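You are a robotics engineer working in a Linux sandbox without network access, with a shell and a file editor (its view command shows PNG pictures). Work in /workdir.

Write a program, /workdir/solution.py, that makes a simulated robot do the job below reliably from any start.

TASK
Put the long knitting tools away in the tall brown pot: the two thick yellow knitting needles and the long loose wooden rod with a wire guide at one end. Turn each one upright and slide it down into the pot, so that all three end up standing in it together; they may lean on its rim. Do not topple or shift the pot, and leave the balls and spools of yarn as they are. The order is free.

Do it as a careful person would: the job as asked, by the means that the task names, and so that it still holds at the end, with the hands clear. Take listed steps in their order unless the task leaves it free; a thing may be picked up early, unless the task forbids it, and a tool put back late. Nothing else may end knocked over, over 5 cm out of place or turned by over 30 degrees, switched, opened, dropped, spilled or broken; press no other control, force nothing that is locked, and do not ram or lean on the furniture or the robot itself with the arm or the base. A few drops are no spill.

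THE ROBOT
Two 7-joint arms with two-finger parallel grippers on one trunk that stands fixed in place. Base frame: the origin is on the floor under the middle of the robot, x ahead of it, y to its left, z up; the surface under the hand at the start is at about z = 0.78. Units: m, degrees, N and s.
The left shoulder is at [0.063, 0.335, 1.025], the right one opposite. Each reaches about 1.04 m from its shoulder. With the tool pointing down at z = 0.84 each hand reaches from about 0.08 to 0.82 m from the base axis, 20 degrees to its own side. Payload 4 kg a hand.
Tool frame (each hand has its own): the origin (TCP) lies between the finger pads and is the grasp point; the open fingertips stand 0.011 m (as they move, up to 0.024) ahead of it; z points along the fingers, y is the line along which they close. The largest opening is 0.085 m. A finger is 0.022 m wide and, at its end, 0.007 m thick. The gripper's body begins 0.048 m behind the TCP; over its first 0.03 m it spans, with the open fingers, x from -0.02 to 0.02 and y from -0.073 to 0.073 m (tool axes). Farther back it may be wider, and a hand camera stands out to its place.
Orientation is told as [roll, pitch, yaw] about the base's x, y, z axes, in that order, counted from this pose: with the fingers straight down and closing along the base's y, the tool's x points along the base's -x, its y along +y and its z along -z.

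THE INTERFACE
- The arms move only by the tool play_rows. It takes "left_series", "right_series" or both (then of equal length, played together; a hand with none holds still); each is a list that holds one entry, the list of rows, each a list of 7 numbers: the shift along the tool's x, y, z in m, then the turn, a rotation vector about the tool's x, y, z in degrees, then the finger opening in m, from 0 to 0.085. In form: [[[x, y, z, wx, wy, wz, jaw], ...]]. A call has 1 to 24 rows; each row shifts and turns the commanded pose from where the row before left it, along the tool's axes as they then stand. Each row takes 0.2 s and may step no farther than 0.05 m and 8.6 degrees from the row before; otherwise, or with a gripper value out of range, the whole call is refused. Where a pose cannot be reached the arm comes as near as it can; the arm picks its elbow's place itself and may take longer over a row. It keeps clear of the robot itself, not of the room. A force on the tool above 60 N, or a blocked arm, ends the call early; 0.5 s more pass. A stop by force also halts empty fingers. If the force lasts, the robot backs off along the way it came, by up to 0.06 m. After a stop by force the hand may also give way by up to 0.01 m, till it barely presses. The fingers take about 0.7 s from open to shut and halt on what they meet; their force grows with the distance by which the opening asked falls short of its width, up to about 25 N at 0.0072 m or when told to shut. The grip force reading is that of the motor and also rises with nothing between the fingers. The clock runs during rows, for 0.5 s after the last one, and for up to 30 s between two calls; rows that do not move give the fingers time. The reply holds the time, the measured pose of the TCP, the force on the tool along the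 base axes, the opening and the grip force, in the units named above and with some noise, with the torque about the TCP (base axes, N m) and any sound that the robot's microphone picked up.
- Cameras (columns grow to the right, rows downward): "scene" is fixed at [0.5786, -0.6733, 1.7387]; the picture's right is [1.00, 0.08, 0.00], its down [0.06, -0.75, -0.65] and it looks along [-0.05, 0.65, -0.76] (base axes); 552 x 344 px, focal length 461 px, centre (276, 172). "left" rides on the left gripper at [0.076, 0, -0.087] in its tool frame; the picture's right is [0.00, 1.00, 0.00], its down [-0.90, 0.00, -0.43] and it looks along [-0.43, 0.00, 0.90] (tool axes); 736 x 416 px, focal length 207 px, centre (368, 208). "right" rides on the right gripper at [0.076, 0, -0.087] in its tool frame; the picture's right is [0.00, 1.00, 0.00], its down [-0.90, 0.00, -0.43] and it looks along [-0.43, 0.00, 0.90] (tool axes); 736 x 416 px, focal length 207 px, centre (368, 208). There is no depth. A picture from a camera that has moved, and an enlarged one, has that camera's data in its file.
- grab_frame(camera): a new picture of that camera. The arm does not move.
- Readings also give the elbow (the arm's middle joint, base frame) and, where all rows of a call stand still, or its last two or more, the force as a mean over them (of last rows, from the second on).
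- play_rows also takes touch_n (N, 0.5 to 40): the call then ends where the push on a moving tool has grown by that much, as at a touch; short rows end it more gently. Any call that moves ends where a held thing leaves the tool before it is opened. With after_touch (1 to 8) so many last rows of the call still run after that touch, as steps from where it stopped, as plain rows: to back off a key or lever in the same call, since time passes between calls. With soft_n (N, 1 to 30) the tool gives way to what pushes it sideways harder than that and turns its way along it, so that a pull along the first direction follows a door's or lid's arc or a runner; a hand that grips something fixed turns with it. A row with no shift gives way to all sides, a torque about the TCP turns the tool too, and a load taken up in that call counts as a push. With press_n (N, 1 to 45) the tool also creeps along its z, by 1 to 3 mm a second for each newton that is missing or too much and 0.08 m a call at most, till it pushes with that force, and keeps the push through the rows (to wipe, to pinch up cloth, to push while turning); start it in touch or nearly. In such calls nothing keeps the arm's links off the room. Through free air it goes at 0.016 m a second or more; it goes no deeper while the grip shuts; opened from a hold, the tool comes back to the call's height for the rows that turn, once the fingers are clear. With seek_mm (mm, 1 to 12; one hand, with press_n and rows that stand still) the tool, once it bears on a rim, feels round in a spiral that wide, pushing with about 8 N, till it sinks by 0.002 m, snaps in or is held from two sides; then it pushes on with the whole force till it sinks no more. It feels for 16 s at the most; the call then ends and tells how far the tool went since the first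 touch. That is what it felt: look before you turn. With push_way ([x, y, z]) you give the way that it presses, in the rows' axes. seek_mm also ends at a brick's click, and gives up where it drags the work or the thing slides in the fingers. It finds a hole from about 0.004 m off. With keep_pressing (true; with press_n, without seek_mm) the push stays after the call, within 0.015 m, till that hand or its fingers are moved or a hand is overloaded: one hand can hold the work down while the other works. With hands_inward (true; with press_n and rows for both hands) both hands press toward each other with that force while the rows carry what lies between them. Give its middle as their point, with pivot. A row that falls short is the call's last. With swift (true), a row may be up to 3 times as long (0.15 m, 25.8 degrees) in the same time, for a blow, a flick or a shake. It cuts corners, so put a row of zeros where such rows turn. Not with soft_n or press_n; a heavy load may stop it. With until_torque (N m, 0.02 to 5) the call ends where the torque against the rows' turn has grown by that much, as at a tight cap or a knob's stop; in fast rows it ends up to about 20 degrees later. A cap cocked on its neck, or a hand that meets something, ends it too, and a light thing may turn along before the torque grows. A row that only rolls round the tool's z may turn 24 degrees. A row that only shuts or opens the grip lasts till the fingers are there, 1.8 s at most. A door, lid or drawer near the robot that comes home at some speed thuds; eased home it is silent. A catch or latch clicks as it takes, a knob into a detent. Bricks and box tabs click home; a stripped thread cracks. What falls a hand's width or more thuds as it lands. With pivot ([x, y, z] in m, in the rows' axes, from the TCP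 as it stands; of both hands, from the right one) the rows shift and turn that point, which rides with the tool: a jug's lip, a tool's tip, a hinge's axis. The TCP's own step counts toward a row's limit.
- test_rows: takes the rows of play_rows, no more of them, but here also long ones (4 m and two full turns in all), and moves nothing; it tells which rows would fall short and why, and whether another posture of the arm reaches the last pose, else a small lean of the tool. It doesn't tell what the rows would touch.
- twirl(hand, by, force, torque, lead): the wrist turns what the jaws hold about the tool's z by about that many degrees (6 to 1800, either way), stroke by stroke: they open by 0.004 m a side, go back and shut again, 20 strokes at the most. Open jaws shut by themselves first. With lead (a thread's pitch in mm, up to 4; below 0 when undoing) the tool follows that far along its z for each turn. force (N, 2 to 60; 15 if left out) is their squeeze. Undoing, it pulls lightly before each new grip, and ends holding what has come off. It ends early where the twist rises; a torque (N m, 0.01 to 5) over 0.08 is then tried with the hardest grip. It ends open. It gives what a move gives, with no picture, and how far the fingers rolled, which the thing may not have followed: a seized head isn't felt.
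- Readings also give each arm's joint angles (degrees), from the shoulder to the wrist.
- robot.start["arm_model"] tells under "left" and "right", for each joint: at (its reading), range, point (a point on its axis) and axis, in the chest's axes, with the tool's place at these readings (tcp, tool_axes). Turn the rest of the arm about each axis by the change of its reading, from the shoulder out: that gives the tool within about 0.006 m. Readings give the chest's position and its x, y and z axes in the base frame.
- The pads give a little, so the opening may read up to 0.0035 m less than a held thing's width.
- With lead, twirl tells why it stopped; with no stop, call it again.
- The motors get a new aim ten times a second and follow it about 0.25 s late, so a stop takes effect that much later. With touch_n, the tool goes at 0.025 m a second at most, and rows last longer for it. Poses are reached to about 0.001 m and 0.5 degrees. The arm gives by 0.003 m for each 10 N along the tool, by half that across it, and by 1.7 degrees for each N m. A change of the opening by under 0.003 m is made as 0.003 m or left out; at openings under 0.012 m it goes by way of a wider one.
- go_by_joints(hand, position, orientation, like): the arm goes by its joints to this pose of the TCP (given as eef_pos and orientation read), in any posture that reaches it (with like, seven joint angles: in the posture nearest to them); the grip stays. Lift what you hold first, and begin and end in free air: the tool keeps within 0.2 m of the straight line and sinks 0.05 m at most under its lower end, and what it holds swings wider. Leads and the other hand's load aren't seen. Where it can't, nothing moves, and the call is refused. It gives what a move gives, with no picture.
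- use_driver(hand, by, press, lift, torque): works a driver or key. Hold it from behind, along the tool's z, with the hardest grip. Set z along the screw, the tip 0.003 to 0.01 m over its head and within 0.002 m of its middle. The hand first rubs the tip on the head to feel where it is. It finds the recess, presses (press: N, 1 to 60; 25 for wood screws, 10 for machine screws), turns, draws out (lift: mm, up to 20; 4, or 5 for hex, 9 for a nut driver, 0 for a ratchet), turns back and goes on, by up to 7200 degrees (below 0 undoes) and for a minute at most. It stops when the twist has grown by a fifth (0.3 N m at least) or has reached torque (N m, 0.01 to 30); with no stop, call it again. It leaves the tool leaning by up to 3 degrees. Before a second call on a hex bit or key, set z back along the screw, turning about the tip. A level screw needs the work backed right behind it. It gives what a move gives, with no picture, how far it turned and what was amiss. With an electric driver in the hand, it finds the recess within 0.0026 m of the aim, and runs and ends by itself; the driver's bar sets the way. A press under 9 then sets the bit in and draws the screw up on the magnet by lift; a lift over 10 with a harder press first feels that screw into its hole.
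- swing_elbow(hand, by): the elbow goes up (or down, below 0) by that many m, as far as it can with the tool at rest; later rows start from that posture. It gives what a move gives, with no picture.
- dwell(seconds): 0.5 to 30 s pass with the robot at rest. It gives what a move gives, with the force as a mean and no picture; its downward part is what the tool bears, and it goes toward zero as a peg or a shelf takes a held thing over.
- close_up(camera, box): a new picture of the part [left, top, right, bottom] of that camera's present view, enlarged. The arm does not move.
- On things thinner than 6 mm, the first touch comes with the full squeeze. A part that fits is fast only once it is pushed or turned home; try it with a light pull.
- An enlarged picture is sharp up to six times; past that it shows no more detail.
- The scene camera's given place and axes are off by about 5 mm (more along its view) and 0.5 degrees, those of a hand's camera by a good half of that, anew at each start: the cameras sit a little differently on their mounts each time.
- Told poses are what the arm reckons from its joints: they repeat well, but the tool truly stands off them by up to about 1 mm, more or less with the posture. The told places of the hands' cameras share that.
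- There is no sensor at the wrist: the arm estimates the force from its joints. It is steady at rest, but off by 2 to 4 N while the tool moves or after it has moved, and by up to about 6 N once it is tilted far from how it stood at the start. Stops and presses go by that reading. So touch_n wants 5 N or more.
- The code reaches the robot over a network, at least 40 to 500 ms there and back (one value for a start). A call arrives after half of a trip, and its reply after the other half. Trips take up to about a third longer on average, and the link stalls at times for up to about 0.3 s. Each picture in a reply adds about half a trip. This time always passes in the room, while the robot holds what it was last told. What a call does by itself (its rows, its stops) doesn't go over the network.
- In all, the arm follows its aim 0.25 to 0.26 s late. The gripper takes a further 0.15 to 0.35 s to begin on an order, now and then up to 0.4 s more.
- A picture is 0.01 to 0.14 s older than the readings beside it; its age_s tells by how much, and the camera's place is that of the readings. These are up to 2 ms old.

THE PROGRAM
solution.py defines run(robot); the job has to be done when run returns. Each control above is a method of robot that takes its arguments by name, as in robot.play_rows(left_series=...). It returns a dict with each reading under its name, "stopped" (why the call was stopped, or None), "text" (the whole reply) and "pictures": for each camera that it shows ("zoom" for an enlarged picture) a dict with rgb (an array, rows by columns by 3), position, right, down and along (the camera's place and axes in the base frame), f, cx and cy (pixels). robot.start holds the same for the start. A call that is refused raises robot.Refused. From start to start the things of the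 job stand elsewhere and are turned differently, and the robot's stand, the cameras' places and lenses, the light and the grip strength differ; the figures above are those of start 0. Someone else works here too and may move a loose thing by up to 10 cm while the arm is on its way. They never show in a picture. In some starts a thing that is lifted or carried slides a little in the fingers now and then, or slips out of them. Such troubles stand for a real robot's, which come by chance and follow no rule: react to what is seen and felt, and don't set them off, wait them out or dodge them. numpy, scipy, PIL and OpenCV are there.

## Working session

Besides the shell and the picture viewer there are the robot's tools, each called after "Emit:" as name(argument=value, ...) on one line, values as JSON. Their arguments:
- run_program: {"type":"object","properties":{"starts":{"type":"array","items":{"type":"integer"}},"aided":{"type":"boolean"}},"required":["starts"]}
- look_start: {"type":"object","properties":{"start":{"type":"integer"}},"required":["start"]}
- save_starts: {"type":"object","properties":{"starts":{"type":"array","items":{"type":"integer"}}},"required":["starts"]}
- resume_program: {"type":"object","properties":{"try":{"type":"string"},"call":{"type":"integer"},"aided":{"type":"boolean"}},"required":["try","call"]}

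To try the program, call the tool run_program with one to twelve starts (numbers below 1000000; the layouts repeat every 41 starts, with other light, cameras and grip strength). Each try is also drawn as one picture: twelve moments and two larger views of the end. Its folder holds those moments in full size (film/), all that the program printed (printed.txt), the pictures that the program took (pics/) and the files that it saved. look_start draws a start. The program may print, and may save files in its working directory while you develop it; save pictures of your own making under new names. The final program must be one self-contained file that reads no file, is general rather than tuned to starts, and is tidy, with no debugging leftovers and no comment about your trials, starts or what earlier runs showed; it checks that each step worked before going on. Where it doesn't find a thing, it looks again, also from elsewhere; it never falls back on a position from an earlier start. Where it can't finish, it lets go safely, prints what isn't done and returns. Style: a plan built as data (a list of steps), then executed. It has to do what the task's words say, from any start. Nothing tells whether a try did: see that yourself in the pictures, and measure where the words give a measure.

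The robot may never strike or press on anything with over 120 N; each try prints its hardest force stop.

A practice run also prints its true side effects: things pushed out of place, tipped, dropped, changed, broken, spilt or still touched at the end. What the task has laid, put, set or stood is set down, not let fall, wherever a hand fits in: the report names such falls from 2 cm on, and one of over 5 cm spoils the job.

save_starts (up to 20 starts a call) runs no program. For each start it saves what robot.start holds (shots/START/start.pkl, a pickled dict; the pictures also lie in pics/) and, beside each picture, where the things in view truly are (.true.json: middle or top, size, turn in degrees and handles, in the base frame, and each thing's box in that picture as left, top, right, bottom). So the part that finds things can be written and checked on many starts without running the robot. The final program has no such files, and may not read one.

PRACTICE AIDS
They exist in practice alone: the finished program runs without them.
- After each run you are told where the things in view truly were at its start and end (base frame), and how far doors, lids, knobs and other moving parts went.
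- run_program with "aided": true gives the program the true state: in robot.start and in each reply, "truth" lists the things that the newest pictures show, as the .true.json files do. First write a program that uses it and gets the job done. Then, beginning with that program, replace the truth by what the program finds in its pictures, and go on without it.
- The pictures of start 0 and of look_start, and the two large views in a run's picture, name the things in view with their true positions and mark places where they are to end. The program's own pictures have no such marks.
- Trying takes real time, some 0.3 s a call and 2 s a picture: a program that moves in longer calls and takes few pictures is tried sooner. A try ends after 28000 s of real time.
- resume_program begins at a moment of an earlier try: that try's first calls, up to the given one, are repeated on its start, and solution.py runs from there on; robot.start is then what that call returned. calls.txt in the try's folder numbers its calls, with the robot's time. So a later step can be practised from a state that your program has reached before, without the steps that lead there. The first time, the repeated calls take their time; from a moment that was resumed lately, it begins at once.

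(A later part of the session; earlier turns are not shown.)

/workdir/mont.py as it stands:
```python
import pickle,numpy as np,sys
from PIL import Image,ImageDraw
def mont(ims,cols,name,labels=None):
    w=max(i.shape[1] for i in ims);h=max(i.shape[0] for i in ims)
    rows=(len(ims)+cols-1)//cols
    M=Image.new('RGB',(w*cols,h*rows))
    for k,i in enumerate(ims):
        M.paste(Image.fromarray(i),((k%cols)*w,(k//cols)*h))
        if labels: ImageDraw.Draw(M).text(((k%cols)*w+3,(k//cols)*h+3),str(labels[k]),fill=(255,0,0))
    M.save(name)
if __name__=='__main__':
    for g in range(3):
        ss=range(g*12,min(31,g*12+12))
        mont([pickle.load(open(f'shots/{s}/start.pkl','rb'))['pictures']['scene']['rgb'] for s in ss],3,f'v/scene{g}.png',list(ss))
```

Emit:
run_program(starts=[1,2,3,6,9,10,11,16,19,23,25,30], aided=true)

```text
start 1: the program ran to its end; ended at 56 s after 35 calls; force stops 0; side effects: none; picture: runs/009_start1/film.png
truly, at the start (base frame, m): thick knitting needle middle [0.914, 0.018, 0.862], turned 137.0 degrees; needle pot middle [0.49, -0.16, 0.88], turned -90.0 degrees; thick knitting needle middle [0.887, -0.003, 0.844], turned -48.0 degrees; thread-guide mast middle [0.376, 0.084, 0.785], turned -65.0 degrees
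truly, at the end (base frame, m): thick knitting needle middle [0.914, 0.018, 0.862], turned 137.0 degrees; needle pot middle [0.49, -0.16, 0.88], turned -90.0 degrees; thick knitting needle middle [0.887, -0.003, 0.844], turned -48.0 degrees; thread-guide mast middle [0.376, 0.084, 0.785], turned -65.0 degrees; ball of ladder ribbon middle [0.663, 0.104, 0.833], turned 75.0 degrees; spool of waxed cord middle [0.695, 0.206, 0.815], turned 153.0 degrees; roll of cotton twine middle [0.736, -0.013, 0.836], turned 79.0 degrees; ball of ladder ribbon middle [0.743, 0.073, 0.832], turned 80.0 degrees
truly, parts that move: kitchen scale tare button slides from 0 (shut) to 2 (open) mm: -0 at the start, -0 to -0 on the way, -0 at the end
start left 0.0 [ 31.8   4.5  -1.3  78.8   0.1  96.6 146.8] [0.273 0.141 1.258]
start right 0.0 [ 31.7   8.   -3.8  66.8   0.6 105.2 144.6] [ 0.278 -0.123  1.302]
over left 7.8 [  9.3   4.2  20.2  86.8 -37.5  84.4  53.9] [0.501 0.22  1.3  ]
over left 12.1 [ 15.8  22.9  19.   80.6 -44.2  52.2  29.8] [0.701 0.201 1.22 ]
over right 20.2 [  8.2   4.2  18.7  86.6 -37.1  84.3  53.8] [ 0.498 -0.22   1.301]
over right 24.5 [ 17.3  23.1  21.2  80.6 -45.1  52.8  30.5] [ 0.699 -0.2    1.22 ]
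obs left 29.2 [  4.4  -3.5  13.5 126.3 -82.9  70.2  33.5] [0.451 0.199 1.219]
needle right 33.1 [ 19.2  42.2  11.8  59.4 -43.1  45.7  53.4] [ 0.782 -0.039  1.171]
needle right 35.2 [  9.5  52.9  11.4  38.3 -43.1  58.2  52.5] [ 0.853 -0.111  1.17 ]
needle right 37.0 [ 13.7  46.8  10.5  50.3 -42.8  51.5  53.6] [ 0.818 -0.076  1.172]
rod right 51.7 [ 63.3  24.1   0.3  83.4   6.7  65.1 -40.1] [0.374 0.138 1.107]
rod right 53.9 [ 52.9  16.7   1.3  94.7   4.7  59.5 -29.1] [0.416 0.045 1.107]
rod right 55.4 [ 58.   20.3   0.1  89.3   6.   62.4 -35.1] [0.395 0.092 1.107]

start 2: the program ran to its end; ended at 52 s after 36 calls; force stops 0; side effects: none; picture: runs/009_start2/film.png
truly, at the start (base frame, m): thick knitting needle middle [0.864, 0.018, 0.862], turned 137.0 degrees; needle pot middle [0.44, -0.16, 0.88], turned -90.0 degrees; thick knitting needle middle [0.837, -0.003, 0.844], turned -48.0 degrees; thread-guide mast middle [0.326, 0.084, 0.785], turned -65.0 degrees; ball of ladder ribbon middle [0.613, 0.104, 0.833], turned 75.0 degrees
truly, at the end (base frame, m): thick knitting needle middle [0.864, 0.018, 0.862], turned 137.0 degrees; needle pot middle [0.44, -0.16, 0.88], turned -90.0 degrees; thick knitting needle middle [0.837, -0.003, 0.844], turned -48.0 degrees; thread-guide mast middle [0.326, 0.084, 0.785], turned -65.0 degrees; ball of ladder ribbon middle [0.613, 0.104, 0.833], turned 75.0 degrees; spool of waxed cord middle [0.645, 0.206, 0.815], turned 153.0 degrees; roll of cotton twine middle [0.686, -0.013, 0.836], turned 79.0 degrees; ball of ladder ribbon middle [0.693, 0.073, 0.832], turned 80.0 degrees
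truly, parts that move: kitchen scale tare button slides from 0 (shut) to 2 (open) mm: -0 at the start, -0 to -0 on the way, -0 at the end
start left 0.0 [ 34.8   8.1  -1.4  74.8   0.3  97.2 143.9] [0.283 0.112 1.257]
start right 0.0 [ 29.6   3.4  -2.7  80.1   0.3  96.4 147.8] [ 0.269 -0.149  1.257]
over left 7.2 [ 10.5   4.4  21.4  86.6 -37.6  84.8  54.1] [0.501 0.219 1.3  ]
over left 10.8 [ 16.9  23.   20.4  80.3 -44.3  52.8  29.7] [0.7   0.199 1.22 ]
over right 18.3 [  7.9   4.2  18.2  86.6 -37.   84.2  53.6] [ 0.5   -0.217  1.3  ]
over right 21.9 [ 17.3  23.1  21.2  80.4 -44.7  53.   29.8] [ 0.7   -0.199  1.22 ]
obs left 31.3 [ 19.7   1.4  24.2  96.9 -59.6  84.4 -84.6] [0.4   0.199 1.219]
needle right 34.6 [ 20.6  35.   10.2  72.9 -44.7  39.6  57.6] [ 0.733 -0.038  1.172]
needle right 36.3 [ 10.8  43.7   9.6  56.6 -44.8  50.6  59.1] [ 0.806 -0.108  1.17 ]
needle right 37.4 [ 15.1  38.9   9.1  65.5 -44.3  44.8  58.5] [ 0.769 -0.074  1.173]
rod right 48.9 [ 83.3  21.7  21.   88.4  -1.5  63.4 -38.5] [0.325 0.139 1.107]
rod right 50.4 [ 75.6  13.3  22.2 100.   -0.3  58.8 -29.3] [0.368 0.047 1.108]
rod right 51.5 [ 79.1  17.3  20.4  94.7  -0.2  60.9 -35.2] [0.346 0.094 1.107]

start 3: the program ran to its end; ended at 59 s after 36 calls; force stops 0; side effects: none; picture: runs/009_start3/film.png
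truly, at the start (base frame, m): thick knitting needle middle [0.864, 0.018, 0.862], turned 137.0 degrees; needle pot middle [0.44, -0.16, 0.88], turned -90.0 degrees; thick knitting needle middle [0.837, -0.003, 0.844], turned -48.0 degrees; thread-guide mast middle [0.326, 0.084, 0.785], turned -65.0 degrees
truly, at the end (base frame, m): thick knitting needle middle [0.864, 0.018, 0.862], turned 137.0 degrees; needle pot middle [0.44, -0.16, 0.88], turned -90.0 degrees; thick knitting needle middle [0.837, -0.003, 0.844], turned -48.0 degrees; thread-guide mast middle [0.326, 0.084, 0.785], turned -65.0 degrees; ball of ladder ribbon middle [0.613, 0.104, 0.833], turned 75.0 degrees; spool of waxed cord middle [0.645, 0.206, 0.815], turned 153.0 degrees; roll of cotton twine middle [0.686, -0.013, 0.836], turned 79.0 degrees; ball of ladder ribbon middle [0.693, 0.073, 0.832], turned 80.0 degrees
truly, parts that move: kitchen scale tare button slides from 0 (shut) to 2 (open) mm: -0 at the start, -0 to -0 on the way, -0 at the end
start left 0.0 [ 31.2   6.6  -3.   68.3   0.3 105.  145.9] [0.276 0.134 1.302]
start right 0.0 [ 31.4   7.7  -4.2  68.8   0.6 103.5 144.5] [ 0.279 -0.125  1.293]
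over left 7.7 [  8.4   4.3  19.   86.5 -37.2  84.5  53.6] [0.501 0.22  1.3  ]
over left 11.9 [ 17.6  23.   21.3  80.4 -44.6  52.7  29.7] [0.701 0.199 1.22 ]
over right 19.9 [  7.9   4.3  18.4  86.4 -37.   84.5  53.5] [ 0.5   -0.221  1.3  ]
over right 24.1 [ 17.2  23.1  21.   80.5 -44.9  52.8  30.3] [ 0.7   -0.201  1.22 ]
obs left 34.2 [ 20.7   1.4  25.   96.7 -59.2  84.3 -84.9] [0.401 0.2   1.22 ]
needle right 38.3 [ 20.4  35.2  10.1  72.5 -44.6  40.   57.3] [ 0.734 -0.042  1.171]
needle right 40.6 [ 10.6  43.5   9.2  57.1 -44.9  50.1  59.8] [ 0.804 -0.112  1.171]
needle right 42.2 [ 15.   39.1   8.9  65.4 -44.4  44.8  58.4] [ 0.77  -0.077  1.171]
rod right 55.0 [ 82.8  21.8  20.2  88.3  -1.   63.6 -39. ] [0.325 0.136 1.107]
rod right 56.9 [ 74.7  13.1  21.4 100.2  -0.2  58.4 -29.2] [0.368 0.044 1.108]
rod right 58.4 [ 78.5  17.3  19.6  94.5   0.1  61.1 -35.3] [0.346 0.091 1.108]

start 6: the program ran to its end; ended at 54 s after 37 calls; force stops 0; side effects: none; picture: runs/009_start6/film.png
truly, at the start (base frame, m): thick knitting needle middle [0.864, 0.018, 0.862], turned 137.0 degrees; needle pot middle [0.44, -0.16, 0.88], turned -90.0 degrees; thick knitting needle middle [0.837, -0.003, 0.844], turned -48.0 degrees; thread-guide mast middle [0.326, 0.084, 0.785], turned -65.0 degrees
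truly, at the end (base frame, m): thick knitting needle middle [0.864, 0.018, 0.862], turned 137.0 degrees; needle pot middle [0.44, -0.16, 0.88], turned -90.0 degrees; thick knitting needle middle [0.837, -0.003, 0.844], turned -48.0 degrees; thread-guide mast middle [0.326, 0.084, 0.785], turned -65.0 degrees; ball of ladder ribbon middle [0.613, 0.104, 0.833], turned 75.0 degrees; spool of waxed cord middle [0.645, 0.206, 0.815], turned 153.0 degrees; roll of cotton twine middle [0.686, -0.013, 0.836], turned 79.0 degrees; ball of ladder ribbon middle [0.693, 0.073, 0.832], turned 80.0 degrees
truly, parts that move: kitchen scale tare button slides from 0 (shut) to 2 (open) mm: -0 at the start, -0 to -0 on the way, -0 at the end
start left 0.0 [ 30.5   2.9  -0.4  73.3   0.  103.8 149.1] [0.263 0.162 1.297]
start right 0.0 [ 30.3   2.5  -0.6  75.6   0.  101.8 149.2] [ 0.265 -0.163  1.287]
over left 7.4 [  9.1   4.3  19.9  86.7 -37.4  84.5  53.7] [0.501 0.22  1.3  ]
over left 11.0 [ 18.   23.2  22.3  80.3 -45.2  53.4  30.1] [0.701 0.2   1.219]
over right 18.4 [  8.9   4.3  19.7  86.8 -37.6  84.4  54.1] [ 0.502 -0.221  1.3  ]
over right 22.0 [ 17.8  23.1  21.9  80.6 -45.3  53.   30.2] [ 0.701 -0.202  1.22 ]
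obs left 31.2 [ 21.4   1.4  25.9  97.1 -59.7  84.4 -84.2] [0.401 0.2   1.219]
needle right 34.5 [ 19.8  35.1   8.9  72.9 -44.3  39.1  57.8] [ 0.735 -0.042  1.171]
needle right 36.0 [ 10.3  43.8   8.6  56.4 -44.1  50.7  58.9] [ 0.807 -0.112  1.17 ]
needle right 37.8 [ 14.8  39.1   8.3  65.4 -43.5  44.4  58. ] [ 0.771 -0.076  1.17 ]
rod right 51.3 [ 65.2  21.6  -5.   87.5   9.8  64.4 -48.2] [0.327 0.136 1.107]
rod right 52.7 [ 54.4  13.2  -3.7  99.3   6.8  59.2 -36.2] [0.37  0.044 1.108]
rod right 53.8 [ 60.   17.3  -5.   94.    9.   61.4 -43.3] [0.347 0.091 1.107]

start 9: the program ran to its end; ended at 58 s after 37 calls; force stops 0; side effects: none; picture: runs/009_start9/film.png
truly, at the start (base frame, m): thick knitting needle middle [0.864, -0.082, 0.862], turned 137.0 degrees; needle pot middle [0.44, -0.26, 0.88], turned -90.0 degrees; thick knitting needle middle [0.837, -0.103, 0.844], turned -48.0 degrees; thread-guide mast middle [0.326, -0.016, 0.785], turned -65.0 degrees; ball of ladder ribbon middle [0.613, 0.004, 0.833], turned 75.0 degrees
truly, at the end (base frame, m): thick knitting needle middle [0.864, -0.082, 0.862], turned 137.0 degrees; needle pot middle [0.44, -0.26, 0.88], turned -90.0 degrees; thick knitting needle middle [0.837, -0.103, 0.844], turned -48.0 degrees; thread-guide mast middle [0.326, -0.016, 0.785], turned -65.0 degrees; ball of ladder ribbon middle [0.613, 0.004, 0.833], turned 75.0 degrees; spool of waxed cord middle [0.645, 0.106, 0.815], turned 153.0 degrees; roll of cotton twine middle [0.686, -0.113, 0.836], turned 79.0 degrees; ball of ladder ribbon middle [0.693, -0.027, 0.832], turned 80.0 degrees
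truly, parts that move: lever of the button press turns from 0 (shut) to 62 (open) degrees: -0 at the start, -0 to -0 on the way, -0 at the end; zero key of the counter slides from 0 (shut) to 2 (open) mm: -0 at the start, -0 to -0 on the way, -0 at the end
start left 0.0 [ 36.1  13.6  -5.9  68.    1.4  98.5 138.3] [0.294 0.064 1.258]
start right 0.0 [ 84.6  -9.2  48.6  78.9   7.2 107.  145.9] [ 0.229 -0.217  1.311]
over left 7.5 [  8.3   4.2  19.   86.6 -37.3  84.4  54. ] [0.5  0.22 1.3 ]
over left 11.7 [ 15.3  22.9  18.1  80.5 -43.4  52.   29.3] [0.7   0.199 1.22 ]
over right 19.6 [ 42.6   5.4  57.9  87.6 -40.7  87.3  57.4] [ 0.5   -0.218  1.3  ]
over right 23.4 [ 36.4  28.3  53.5  81.2 -61.7  63.6  39.4] [ 0.7   -0.198  1.22 ]
obs left 29.6 [ 18.6 -10.    0.7 131.4 -97.4  47.4  32.3] [0.4   0.099 1.22 ]
needle right 34.2 [  8.6  32.9   7.4  76.4 -48.5  44.6  69. ] [ 0.734 -0.138  1.171]
needle right 36.0 [  0.6  43.3   8.1  57.5 -47.4  56.   68.1] [ 0.805 -0.209  1.169]
needle right 37.5 [  4.   37.5   6.9  68.2 -47.7  49.5  69.2] [ 0.768 -0.174  1.172]
rod right 53.7 [ 55.3   9.9  -9.1 103.8   9.5  58.9 -43.5] [0.324 0.038 1.108]
rod right 55.6 [ 43.9   2.8  -3.9 111.8   4.4  56.1 -24.9] [ 0.367 -0.052  1.108]
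rod right 57.1 [ 49.4   6.5  -7.7 107.9   7.7  57.7 -35.7] [ 0.346 -0.006  1.107]

start 10: the program ran to its end; ended at 51 s after 37 calls; force stops 0; side effects: none; picture: runs/009_start10/film.png
truly, at the start (base frame, m): thick knitting needle middle [0.914, -0.082, 0.862], turned 137.0 degrees; needle pot middle [0.49, -0.26, 0.88], turned -90.0 degrees; thick knitting needle middle [0.887, -0.103, 0.844], turned -48.0 degrees; thread-guide mast middle [0.376, -0.016, 0.785], turned -65.0 degrees
truly, at the end (base frame, m): thick knitting needle middle [0.914, -0.082, 0.862], turned 137.0 degrees; needle pot middle [0.49, -0.26, 0.88], turned -90.0 degrees; thick knitting needle middle [0.887, -0.103, 0.844], turned -48.0 degrees; thread-guide mast middle [0.376, -0.016, 0.785], turned -65.0 degrees; ball of ladder ribbon middle [0.663, 0.004, 0.833], turned 75.0 degrees; spool of waxed cord middle [0.695, 0.106, 0.815], turned 153.0 degrees; roll of cotton twine middle [0.736, -0.113, 0.836], turned 79.0 degrees; ball of ladder ribbon middle [0.743, -0.027, 0.832], turned 80.0 degrees
truly, parts that move: zero key of the counter slides from 0 (shut) to 2 (open) mm: -0 at the start, -0 to -0 on the way, -0 at the end
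start left 0.0 [ 39.4  13.   -0.7  68.7   0.2  98.3 139.9] [0.294 0.069 1.258]
start right 0.0 [-43.4  14.8 -76.7  77.8  14.5  98.4 149.4] [ 0.313 -0.243  1.258]
over left 7.1 [ 12.4   4.4  23.4  86.5 -37.5  84.8  54. ] [0.501 0.219 1.3  ]
over left 10.8 [ 18.   23.2  22.3  80.3 -45.4  53.5  30.4] [0.701 0.2   1.22 ]
over right 19.7 [-47.8   7.9 -45.3  84.9 -29.5  80.1  47.4] [ 0.499 -0.22   1.3  ]
over right 23.5 [-10.5  32.6  -9.3  67.9 -38.6  62.4  74.7] [ 0.699 -0.2    1.22 ]
obs left 29.0 [ 23.   -2.9   8.7 125.9 -96.5  50.7  34.3] [0.451 0.1   1.22 ]
needle right 31.8 [  1.9  40.1  -4.3  63.7 -35.9  45.2  58.9] [ 0.783 -0.14   1.171]
needle right 33.5 [ -3.8  52.3  -3.   39.3 -34.2  59.8  57.6] [ 0.854 -0.211  1.171]
needle right 34.7 [ -1.3  45.2  -4.3  53.6 -34.6  51.4  58.9] [ 0.818 -0.174  1.171]
rod right 48.1 [ 53.8  12.9  -3.3  99.9   7.3  58.9 -35.3] [0.373 0.037 1.107]
rod right 49.7 [ 42.    7.3   0.5 106.9   3.4  56.1 -18.2] [ 0.416 -0.055  1.108]
rod right 50.9 [ 47.4  10.1  -2.3 103.2   5.3  58.  -27.2] [ 0.396 -0.007  1.109]

start 11: the program crashed; ended at 37 s after 18 calls; force stops 0; side effects: none; picture: runs/009_start11/film.png
truly, at the start (base frame, m): thick knitting needle middle [0.964, 0.118, 0.862], turned 137.0 degrees; needle pot middle [0.54, -0.06, 0.88], turned -90.0 degrees; thick knitting needle middle [0.937, 0.097, 0.844], turned -48.0 degrees; thread-guide mast middle [0.426, 0.184, 0.785], turned -65.0 degrees
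truly, at the end (base frame, m): thick knitting needle middle [0.964, 0.118, 0.862], turned 137.0 degrees; needle pot middle [0.54, -0.06, 0.88], turned -90.0 degrees; thick knitting needle middle [0.937, 0.097, 0.844], turned -48.0 degrees; thread-guide mast middle [0.426, 0.184, 0.785], turned -65.0 degrees; kitchen scale tare button middle [0.684, -0.285, 0.799], slid to -0.0 (shut 0.0, open 0.002); kitchen scale middle [0.77, -0.23, 0.789], turned -90.0 degrees; roll of cotton twine middle [0.786, 0.087, 0.836], turned 79.0 degrees; ball of ladder ribbon middle [0.713, 0.204, 0.833], turned 75.0 degrees
truly, parts that move: kitchen scale tare button slides from 0 (shut) to 2 (open) mm: -0 at the start, -0 to -0 on the way, -0 at the end
start left 0.0 [  5.4   1.   -5.5  82.6   0.1  96.4 169. ] [0.296 0.269 1.258]
start right 0.0 [ 35.7   9.8  -2.1  72.6   0.4  97.5 142.2] [ 0.288 -0.095  1.258]
over left 11.0 [ -3.    4.3   6.3  86.3 -36.1  83.5  52.6] [0.5   0.219 1.3  ]
over left 15.9 [ -2.7  31.8   4.8  68.8 -47.3  65.6  79.2] [0.7   0.199 1.22 ]
over right 25.0 [ 10.6   4.2  21.3  86.6 -37.3  84.5  53.7] [ 0.501 -0.218  1.3  ]
over right 30.2 [ 16.8  23.1  20.3  80.3 -44.3  52.8  29.9] [ 0.701 -0.198  1.22 ]
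obs left 36.0 [-20.    7.1   6.9 115.1 -75.3  85.6  36.1] [0.5   0.299 1.22 ]
Traceback (most recent call last):
  File "solution.py", line 578, in run
    b.travel(h,q)
    ~~~~~~~~^^^^^
  File "solution.py", line 502, in travel
    raise Setback(f"no clear way for the {hand} arm")
<run_path>.Setback: no clear way for the right arm

start 16: the program ran to its end; ended at 66 s after 38 calls; force stops 0; side effects: none; picture: runs/009_start16/film.png
truly, at the start (base frame, m): thick knitting needle middle [0.864, -0.032, 0.862], turned 137.0 degrees; needle pot middle [0.44, -0.21, 0.88], turned -90.0 degrees; thick knitting needle middle [0.837, -0.053, 0.844], turned -48.0 degrees; thread-guide mast middle [0.326, 0.034, 0.785], turned -65.0 degrees; ball of ladder ribbon middle [0.613, 0.054, 0.833], turned 75.0 degrees
truly, at the end (base frame, m): thick knitting needle middle [0.864, -0.032, 0.862], turned 137.0 degrees; needle pot middle [0.44, -0.21, 0.88], turned -90.0 degrees; thick knitting needle middle [0.837, -0.053, 0.844], turned -48.0 degrees; thread-guide mast middle [0.326, 0.034, 0.785], turned -65.0 degrees; ball of ladder ribbon middle [0.613, 0.054, 0.833], turned 75.0 degrees; spool of waxed cord middle [0.645, 0.156, 0.815], turned 153.0 degrees; roll of cotton twine middle [0.686, -0.063, 0.836], turned 79.0 degrees; ball of ladder ribbon middle [0.693, 0.023, 0.832], turned 80.0 degrees
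start left 0.0 [ 29.6   4.5  -3.6  78.9   0.3  96.6 146.8] [0.272 0.141 1.257]
start right 0.0 [ 27.8   2.7  -2.2  68.7   0.1 108.6 150.1] [ 0.258 -0.17   1.322]
over left 8.0 [  7.5   4.4  17.9  86.4 -37.1  84.5  53.8] [0.5   0.219 1.3  ]
over left 12.5 [ 14.7  22.8  17.   80.6 -42.9  51.5  28.8] [0.7  0.2  1.22]
over right 21.2 [  7.3   4.2  17.8  86.7 -37.1  84.2  53.4] [ 0.5   -0.218  1.3  ]
over right 25.9 [ 14.3  22.9  16.7  80.4 -42.8  51.9  28.9] [ 0.7   -0.199  1.22 ]
obs left 36.7 [ 23.1   1.4  18.4  96.8 -59.9  76.4 -89. ] [0.4   0.149 1.219]
needle right 41.2 [ 12.7  33.7   5.2  74.9 -44.1  40.8  61.8] [ 0.734 -0.088  1.171]
needle right 43.4 [  3.9  43.2   5.1  57.4 -43.6  52.3  63.3] [ 0.805 -0.159  1.17 ]
needle right 45.1 [  7.6  37.9   4.2  67.5 -43.7  45.6  63.1] [ 0.77  -0.124  1.171]
rod right 61.1 [ 60.8  15.8  -7.1  95.9  10.   61.5 -46.8] [0.325 0.089 1.108]
rod right 63.2 [ 49.3   7.7  -4.4 106.5   6.2  56.7 -31.2] [ 0.367 -0.003  1.108]
rod right 64.9 [ 54.9  11.9  -6.7 101.1   8.6  59.4 -40.3] [0.347 0.044 1.108]

start 19: the program crashed; ended at 35 s after 22 calls; force stops 0; side effects: none; picture: runs/009_start19/film.png
truly, at the start (base frame, m): thick knitting needle middle [0.964, 0.068, 0.862], turned 137.0 degrees; needle pot middle [0.54, -0.11, 0.88], turned -90.0 degrees; thick knitting needle middle [0.937, 0.047, 0.844], turned -48.0 degrees; thread-guide mast middle [0.426, 0.134, 0.785], turned -65.0 degrees
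truly, at the end (base frame, m): thick knitting needle middle [0.964, 0.068, 0.862], turned 137.0 degrees; needle pot middle [0.54, -0.11, 0.88], turned -90.0 degrees; thick knitting needle middle [0.937, 0.047, 0.844], turned -48.0 degrees; thread-guide mast middle [0.426, 0.134, 0.785], turned -65.0 degrees; roll of cotton twine middle [0.786, 0.037, 0.836], turned 79.0 degrees; ball of ladder ribbon middle [0.872, 0.109, 0.837], turned 92.0 degrees; ball of ladder ribbon middle [0.944, 0.114, 0.837], turned 91.0 degrees; cone of nylon thread middle [1.078, 0.012, 0.831], turned 101.0 degrees; ball of ladder ribbon middle [0.793, 0.123, 0.832], turned 80.0 degrees; cone of nylon thread middle [1.076, 0.085, 0.823], turned 96.0 degrees; spool of rayon cord middle [0.912, 0.199, 0.832], turned 92.0 degrees; ball of ladder ribbon middle [0.713, 0.154, 0.833], turned 75.0 degrees; wrapped ball of striped viscose middle [0.806, 0.214, 0.835], turned 73.0 degrees; cone of nylon thread middle [1.075, 0.153, 0.825], turned 92.0 degrees; kitchen scale middle [0.77, -0.28, 0.789], turned -90.0 degrees; cone of nylon thread middle [1.094, 0.228, 0.828], turned 83.0 degrees
truly, parts that move: kitchen scale tare button slides from 0 (shut) to 2 (open) mm: -0 at the start, -0 to -0 on the way, -0 at the end
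start left 0.0 [ 21.5   1.4  -8.9  82.2   0.2  96.4 149.6] [0.26  0.167 1.258]
start right 0.0 [ 30.9   6.4  -3.5  70.8   0.4 102.8 145.7] [ 0.275 -0.133  1.29 ]
over left 7.6 [  1.8   4.2  11.4  86.3 -36.3  83.9  52.8] [0.5   0.219 1.3  ]
over left 11.6 [ 10.8  22.7  11.2  80.1 -39.7  50.6  26.7] [0.701 0.199 1.22 ]
over right 19.1 [  7.8   4.4  18.6  86.8 -37.6  84.4  54.2] [ 0.499 -0.22   1.3  ]
over right 22.9 [ 16.1  23.   19.5  80.5 -44.4  52.6  30. ] [ 0.699 -0.201  1.22 ]
obs left 26.9 [-10.4   4.7   7.7 117.8 -79.4  78.3  34.6] [0.501 0.249 1.22 ]
needle right 32.5 [ 20.7  53.1  13.4  37.8 -39.2  52.9  42.3] [0.832 0.009 1.171]
Traceback (most recent call last):
  File "solution.py", line 580, in run
    b.move(h,p+s*.05*R[:,1],R); keep(tag,b.picture(h))
    ~~~~~~^^^^^^^^^^^^^^^^^^^^
  File "solution.py", line 476, in move
    raise Setback(f"the {hand} hand did not arrive ({stopped or 'it fell short'})")
<run_path>.Setback: the right hand did not arrive (it fell short)

start 23: the program ran to its end; ended at 63 s after 36 calls; force stops 0; side effects: none; picture: runs/009_start23/film.png
truly, at the start (base frame, m): thick knitting needle middle [0.864, 0.018, 0.862], turned 137.0 degrees; needle pot middle [0.44, -0.16, 0.88], turned -90.0 degrees; thick knitting needle middle [0.837, -0.003, 0.844], turned -48.0 degrees; thread-guide mast middle [0.326, 0.084, 0.785], turned -65.0 degrees
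truly, at the end (base frame, m): thick knitting needle middle [0.864, 0.018, 0.862], turned 137.0 degrees; needle pot middle [0.44, -0.16, 0.88], turned -90.0 degrees; thick knitting needle middle [0.837, -0.003, 0.844], turned -48.0 degrees; thread-guide mast middle [0.326, 0.084, 0.785], turned -65.0 degrees; ball of ladder ribbon middle [0.613, 0.104, 0.833], turned 75.0 degrees; spool of waxed cord middle [0.645, 0.206, 0.815], turned 153.0 degrees; roll of cotton twine middle [0.686, -0.013, 0.836], turned 79.0 degrees; ball of ladder ribbon middle [0.693, 0.073, 0.832], turned 80.0 degrees
truly, parts that move: kitchen scale tare button slides from 0 (shut) to 2 (open) mm: -0 at the start, -0 to -0 on the way, -0 at the end
start left 0.0 [ 33.7   6.7  -0.5  69.6   0.  103.7 145.9] [0.276 0.13  1.294]
start right 0.0 [ 28.3   3.3  -4.   80.2   0.2  96.5 147.8] [ 0.268 -0.15   1.258]
over left 7.9 [ 10.5   4.2  21.5  86.8 -37.7  84.6  54.2] [0.5   0.219 1.3  ]
over left 12.4 [ 16.7  23.   20.2  80.7 -44.7  52.5  30.3] [0.7  0.2  1.22]
over right 21.0 [  6.7   4.1  17.1  87.  -37.3  84.   53.7] [ 0.499 -0.219  1.3  ]
over right 25.6 [ 14.1  22.9  16.3  80.2 -42.3  51.8  28.4] [ 0.7   -0.199  1.22 ]
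obs left 36.3 [ 19.8   1.4  24.2  96.8 -59.5  84.4 -84.5] [0.4  0.2  1.22]
needle right 40.6 [ 18.1  35.1   5.7  72.4 -40.9  38.6  55.4] [ 0.734 -0.038  1.171]
needle right 42.8 [  8.8  43.7   5.1  56.5 -41.   49.3  57.9] [ 0.805 -0.109  1.17 ]
needle right 44.5 [ 12.8  38.9   4.7  65.5 -40.7  43.4  56.5] [ 0.77  -0.075  1.171]
rod right 58.1 [ 65.6  21.8  -4.7  87.4  10.1  64.5 -48.6] [0.325 0.139 1.107]
rod right 60.3 [ 54.8  13.4  -3.6  99.1   6.9  59.4 -36.3] [0.368 0.048 1.108]
rod right 62.0 [ 60.4  17.3  -4.8  93.9   9.2  61.7 -43.8] [0.345 0.093 1.107]

start 25: the program ran to its end; ended at 51 s after 35 calls; force stops 0; side effects: none; picture: runs/009_start25/film.png
truly, at the start (base frame, m): thick knitting needle middle [0.864, 0.068, 0.862], turned 137.0 degrees; needle pot middle [0.44, -0.11, 0.88], turned -90.0 degrees; thick knitting needle middle [0.837, 0.047, 0.844], turned -48.0 degrees; thread-guide mast middle [0.326, 0.134, 0.785], turned -65.0 degrees
truly, at the end (base frame, m): thick knitting needle middle [0.864, 0.068, 0.862], turned 137.0 degrees; needle pot middle [0.44, -0.11, 0.88], turned -90.0 degrees; thick knitting needle middle [0.837, 0.047, 0.844], turned -48.0 degrees; thread-guide mast middle [0.326, 0.134, 0.785], turned -65.0 degrees; ball of ladder ribbon middle [0.613, 0.154, 0.833], turned 75.0 degrees; spool of waxed cord middle [0.645, 0.256, 0.815], turned 153.0 degrees; roll of cotton twine middle [0.686, 0.037, 0.836], turned 79.0 degrees; ball of ladder ribbon middle [0.693, 0.123, 0.832], turned 80.0 degrees
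truly, parts that move: kitchen scale tare button slides from 0 (shut) to 2 (open) mm: -0 at the start, -0 to -0 on the way, -0 at the end
start left 0.0 [ 31.2   0.9   2.5  72.4   0.  106.6 151.3] [0.254 0.18  1.312]
start right 0.0 [ 28.5   3.9  -4.3  79.5   0.3  96.5 147.3] [ 0.27  -0.148  1.258]
over left 7.7 [ 10.6   4.4  21.5  86.5 -37.5  84.8  53.8] [0.501 0.22  1.3  ]
over left 11.4 [ 17.3  22.8  21.   80.9 -45.   52.3  30.2] [0.7  0.2  1.22]
over right 19.0 [  6.8   4.3  17.1  86.4 -37.   84.4  53.6] [ 0.5   -0.221  1.3  ]
over right 22.8 [ 14.3  22.6  16.3  80.7 -42.5  51.3  28.7] [ 0.699 -0.201  1.22 ]
obs left 27.1 [  0.4  -9.5  22.6 131.  -74.2  79.5  34.5] [0.401 0.25  1.22 ]
needle right 30.2 [ 23.2  37.2   6.7  68.8 -38.1  37.4  49. ] [0.734 0.008 1.172]
needle right 32.5 [ 13.7  44.9   5.8  54.2 -38.5  47.8  51.5] [ 0.805 -0.061  1.171]
needle right 33.7 [ 19.   40.8   7.7  61.9 -39.3  43.   51.3] [ 0.77  -0.027  1.172]
rod right 48.1 [ 83.6  27.9  20.8  78.8  -3.4  67.4 -39.5] [0.324 0.185 1.107]
rod right 49.7 [ 78.4  19.2  23.7  92.3  -3.   61.4 -30.2] [0.367 0.095 1.108]
rod right 51.1 [ 81.8  23.6  22.5  85.9  -2.7  64.3 -35.6] [0.346 0.141 1.107]

start 30: the program ran to its end; ended at 60 s after 36 calls; force stops 0; side effects: none; picture: runs/009_start30/film.png
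truly, at the start (base frame, m): thick knitting needle middle [0.914, -0.082, 0.862], turned 137.0 degrees; needle pot middle [0.49, -0.26, 0.88], turned -90.0 degrees; thick knitting needle middle [0.887, -0.103, 0.844], turned -48.0 degrees; thread-guide mast middle [0.376, -0.016, 0.785], turned -65.0 degrees
truly, at the end (base frame, m): thick knitting needle middle [0.914, -0.082, 0.862], turned 137.0 degrees; needle pot middle [0.49, -0.26, 0.88], turned -90.0 degrees; thick knitting needle middle [0.887, -0.103, 0.844], turned -48.0 degrees; thread-guide mast middle [0.376, -0.016, 0.785], turned -65.0 degrees; ball of ladder ribbon middle [0.663, 0.004, 0.833], turned 75.0 degrees; lever of the button press middle [0.593, 0.632, 1.087], turned to -0.0 degrees (shut 0.0, open 62.0); spool of waxed cord middle [0.695, 0.106, 0.815], turned 153.0 degrees; roll of cotton twine middle [0.736, -0.113, 0.836], turned 79.0 degrees; ball of ladder ribbon middle [0.743, -0.027, 0.832], turned 80.0 degrees
truly, parts that move: zero key of the counter slides from 0 (shut) to 2 (open) mm: -0 at the start, -0 to -0 on the way, -0 at the end; lever of the button press turns from 0 (shut) to 62 (open) degrees: -0 at the start, -0 to -0 on the way, -0 at the end
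start left 0.0 [ 29.6   8.5  -8.   74.3   1.1  97.2 142.6] [0.283 0.11  1.258]
start right 0.0 [ 31.1  -0.4   3.9  71.3   0.1 109.1 152.8] [ 0.247 -0.194  1.325]
over left 7.7 [  5.3   4.2  15.6  86.6 -37.1  84.1  53.7] [0.5  0.22 1.3 ]
over left 12.2 [ 13.4  22.6  15.   80.6 -41.8  51.1  28.2] [0.7   0.201 1.22 ]
over right 20.9 [ 11.1   4.3  21.9  86.6 -37.4  84.7  53.9] [ 0.502 -0.219  1.3  ]
over right 25.3 [ 17.7  23.1  21.6  80.5 -45.   53.   30.3] [ 0.702 -0.2    1.22 ]
obs left 31.8 [ 13.1  -2.7  -0.8 125.7 -96.7  51.1  34.2] [0.45  0.101 1.22 ]
needle right 36.2 [  9.7  39.7  11.6  64.4 -49.1  49.8  65.6] [ 0.785 -0.14   1.171]
needle right 38.5 [  1.   52.4  12.1  39.2 -48.   63.4  61.6] [ 0.858 -0.21   1.171]
needle right 40.1 [  4.9  45.2  10.9  53.8 -48.   55.7  64.6] [ 0.821 -0.174  1.171]
rod right 55.3 [ 53.4  12.9  -3.7  99.8   7.4  58.9 -35.2] [0.377 0.038 1.108]
rod right 57.5 [ 41.5   7.4   0.1 106.6   3.   56.5 -18.2] [ 0.419 -0.054  1.107]
rod right 59.1 [ 47.4  10.   -2.7 103.5   6.   57.8 -27.7] [ 0.398 -0.007  1.108]
```

```bash
cd /workdir; cat > off.py <<'E'
import pickle,glob,time,numpy as np,os
np.set_printoptions(precision=3,suppress=True,linewidth=200)
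def core(parts=('a_head','b_geom','c_arm','d_view','e_find')):
    g={'__name__':'__main__'}
    for p in parts:
        f=f'/workdir/src/{p}.py'
        if os.path.exists(f): exec(compile(open(f).read(),f,'exec'),g)
    return g
G=core(); globals().update({k:v for k,v in G.items() if not k.startswith('__')})
SETS=sorted(glob.glob('/workdir/runs/00[89]_*/data.pkl'))
def load(f,calib=True,n=7):
    d=pickle.load(open(f,'rb')); cal=Calibration(); V=[]
    for tag,cam,pic,body,truth in d['views']:
        v=View(pic,cam,cal.mounts[cam],body); v.tag=tag; V.append(v)
    c=f.replace('data.pkl','mount.pkl')
    if calib=='cache' and os.path.exists(c):
        for h,m in pickle.load(open(c,'rb')).items(): cal.mounts[h][:]=m
    elif calib:
        for v in V[:n]: cal.add(v)
        cal.solve(); pickle.dump(cal.mounts,open(c,'wb'))
    pot=np.array([x for x in d['truth'] if 'pot' in x['name']][0]['centre'])
    return V,cal,pot-[.44,-.16,.88]
E
cat > t3.py <<'E'
from off import *
for f in SETS:
  for n in (6,13):
    t=time.time(); V,cal,off=load(f,n=n)
    m=np.concatenate([cal._misses(p,cal.mounts) for p in cal.pairs]); m0=np.concatenate([cal._misses(p,{h:np.zeros(6) for h in HANDS}) for p in cal.pairs])
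    print(f[14:25],n,len(cal.pairs),len(m),'med px %.2f -> %.2f'%(np.median(abs(m0))*207,np.median(abs(m))*207),*[np.round(cal.mounts[h]*[1e3,1e3,1e3,57.3,57.3,57.3],2) for h in HANDS],'%.1fs'%(time.time()-t))
from mont import mont
V,cal,off=load(SETS[0],'cache')
ims=[]
for v in V:
    m=cv2.resize(np.isinf(v.robot_range).astype('uint8'),tuple(v.size),interpolation=0)
    im=v.rgb.copy(); cs,_=cv2.findContours(m,cv2.RETR_LIST,1); cv2.drawContours(im,cs,-1,(0,255,0),1); ims.append(cv2.resize(im,None,fx=.7,fy=.7,interpolation=3))
mont(ims[:12],3,'v/a.png')
E
python3 t3.py
```

```text
008_start0/ 6 12 445 med px 0.79 -> 0.20 [ 5.25  2.62 -1.76 -0.22  0.18  0.23] [-4.06  2.42  4.54 -0.27 -0.05 -0.52] 1.1s
008_start0/ 13 43 1542 med px 0.64 -> 0.33 [ 3.96  0.67 -0.41 -0.46  0.28  0.2 ] [-1.22 -2.74 -1.59 -0.77 -0.32 -0.5 ] 2.5s
009_start1/ 6 12 458 med px 0.46 -> 0.16 [ 1.19 -0.15  2.48 -0.17 -0.04  0.35] [ 0.9   0.47  2.35  0.25 -0.26 -0.1 ] 0.9s
009_start1/ 13 49 1741 med px 0.44 -> 0.15 [-0.52  0.99  3.26 -0.05  0.11  0.19] [ 0.82 -0.58  2.46  0.16 -0.25 -0.21] 2.5s
009_start10 6 14 588 med px 0.34 -> 0.20 [-1.51 -0.97 -0.98  0.   -0.01  0.07] [ 1.06 -1.83  0.86 -0.12 -0.17  0.12] 0.9s
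009_start10 13 52 1963 med px 0.32 -> 0.18 [-2.06 -1.06 -1.73  0.01  0.04 -0.08] [ 1.32 -3.58 -0.38 -0.24 -0.17  0.01] 2.3s
009_start16 6 12 482 med px 0.72 -> 0.13 [ 1.64  2.53 -2.3  -0.22  0.14  0.04] [-1.22 -2.65 -2.39 -0.11 -0.29  0.37] 1.1s
009_start16 13 45 1698 med px 0.50 -> 0.12 [ 1.49  1.83  0.09 -0.28  0.11  0.07] [-0.62 -2.17 -1.2  -0.09 -0.33  0.34] 2.6s
009_start2/ 6 12 417 med px 0.52 -> 0.16 [ 0.61 -3.1  -4.08  0.06 -0.34  0.1 ] [ 0.31 -0.5  -2.19  0.04 -0.05  0.08] 1.0s
009_start2/ 13 51 1671 med px 0.35 -> 0.18 [ 1.46 -1.56 -6.19  0.16 -0.35  0.17] [ 1.6   0.19 -3.82  0.13 -0.12  0.2 ] 2.6s
009_start23 6 10 359 med px 0.46 -> 0.18 [-1.26 -6.34 -2.52 -0.37 -0.23  0.02] [ 0.06 -1.57 -5.57  0.14  0.06  0.08] 1.0s
009_start23 13 50 1707 med px 0.33 -> 0.14 [-1.3  -4.21 -1.86 -0.12 -0.22  0.05] [ 0.67 -0.16 -3.13  0.29  0.09  0.04] 2.2s
009_start25 6 15 561 med px 0.75 -> 0.17 [-2.17 -0.15 -2.92 -0.01 -0.28  0.19] [ 1.72 -0.17 -5.35 -0.02 -0.4   0.11] 0.9s
009_start25 13 61 2217 med px 0.66 -> 0.16 [-2.78  0.18 -4.52  0.03 -0.2   0.12] [ 0.2  -0.13 -6.56  0.   -0.31  0.04] 2.1s
009_start3/ 6 11 441 med px 0.81 -> 0.17 [ 0.65  0.31 -1.29  0.02 -0.2   0.4 ] [-0.22 -3.02  4.96  0.02 -0.13 -0.34] 0.8s
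009_start3/ 13 44 1595 med px 0.58 -> 0.14 [ 0.04 -0.11 -0.34  0.02 -0.18  0.27] [-0.93 -2.77  7.49  0.08 -0.01 -0.47] 2.2s
009_start30 6 13 548 med px 0.72 -> 0.17 [-2.48  0.16  1.23 -0.18  0.06 -0.3 ] [ 0.24 -1.88 -4.31  0.06  0.13 -0.38] 0.8s
009_start30 13 50 1865 med px 0.44 -> 0.16 [-1.01  1.59  0.1  -0.06 -0.06 -0.2 ] [ 1.12 -1.73 -4.26  0.09  0.06 -0.19] 2.1s
009_start6/ 6 10 403 med px 0.65 -> 0.18 [ 1.45  0.01 -0.44 -0.14  0.08 -0.21] [-3.9  -1.1   5.47 -0.12 -0.1  -0.07] 0.8s
009_start6/ 13 45 1587 med px 0.40 -> 0.15 [ 2.8   1.    0.61 -0.07 -0.04 -0.08] [-2.88 -1.52  5.67 -0.12 -0.17  0.09] 2.1s
009_start9/ 6 13 502 med px 0.57 -> 0.16 [-1.81  0.86 -0.97 -0.4   0.13 -0.14] [ 1.17  1.92 -0.16 -0.08 -0.07 -0.01] 0.9s
009_start9/ 13 45 1690 med px 0.39 -> 0.15 [-1.46  0.88 -2.06 -0.43  0.15 -0.2 ] [ 0.42  1.99 -1.79 -0.11 -0.03 -0.13] 2.2s
```

View /workdir/v/a.png

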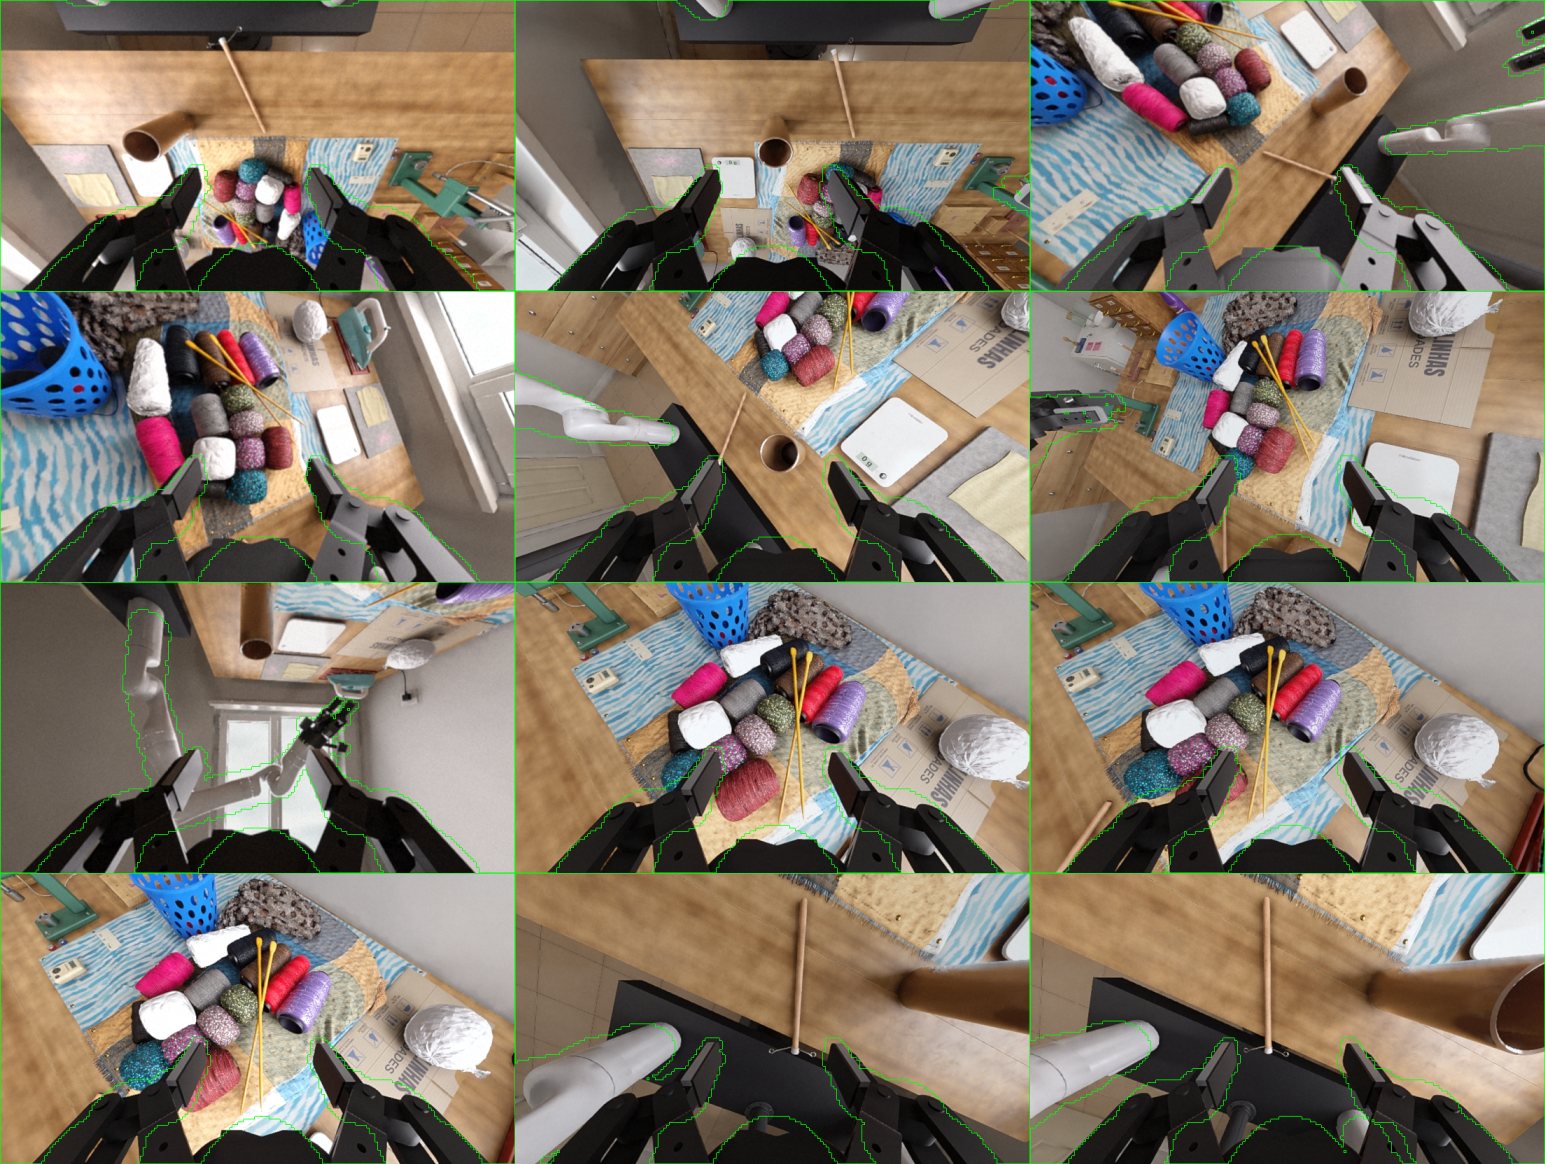

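```bash
cd /workdir; cat > t4.py <<'E'
from off import *
from mont import mont
ims=[]
for f in SETS:
    V,cal,off=load(f,'cache'); row=[]
    for k in (0,4,12):
        v=V[k]; u=heading(25); w=np.cross(UP,u)
        a,b=np.meshgrid(np.arange(-.2,.2,.0015),np.arange(-.04,.04,.001)); X=np.array([.326,.084,.787])+off+a[...,None]*u+b[...,None]*w
        L=v.sample(v.logs,X); rgb=v.sample(v.rgb,X)
        def g(x,s): return np.repeat(np.clip(128+(x-np.median(x))*s,0,255).astype('uint8')[...,None],3,2)
        row+=[rgb,g(L[...,2]-L[...,1],500)]
    ims+=row
mont(ims,6,'v/a.png')
E
python3 t4.py
```

```text
(no output)
```

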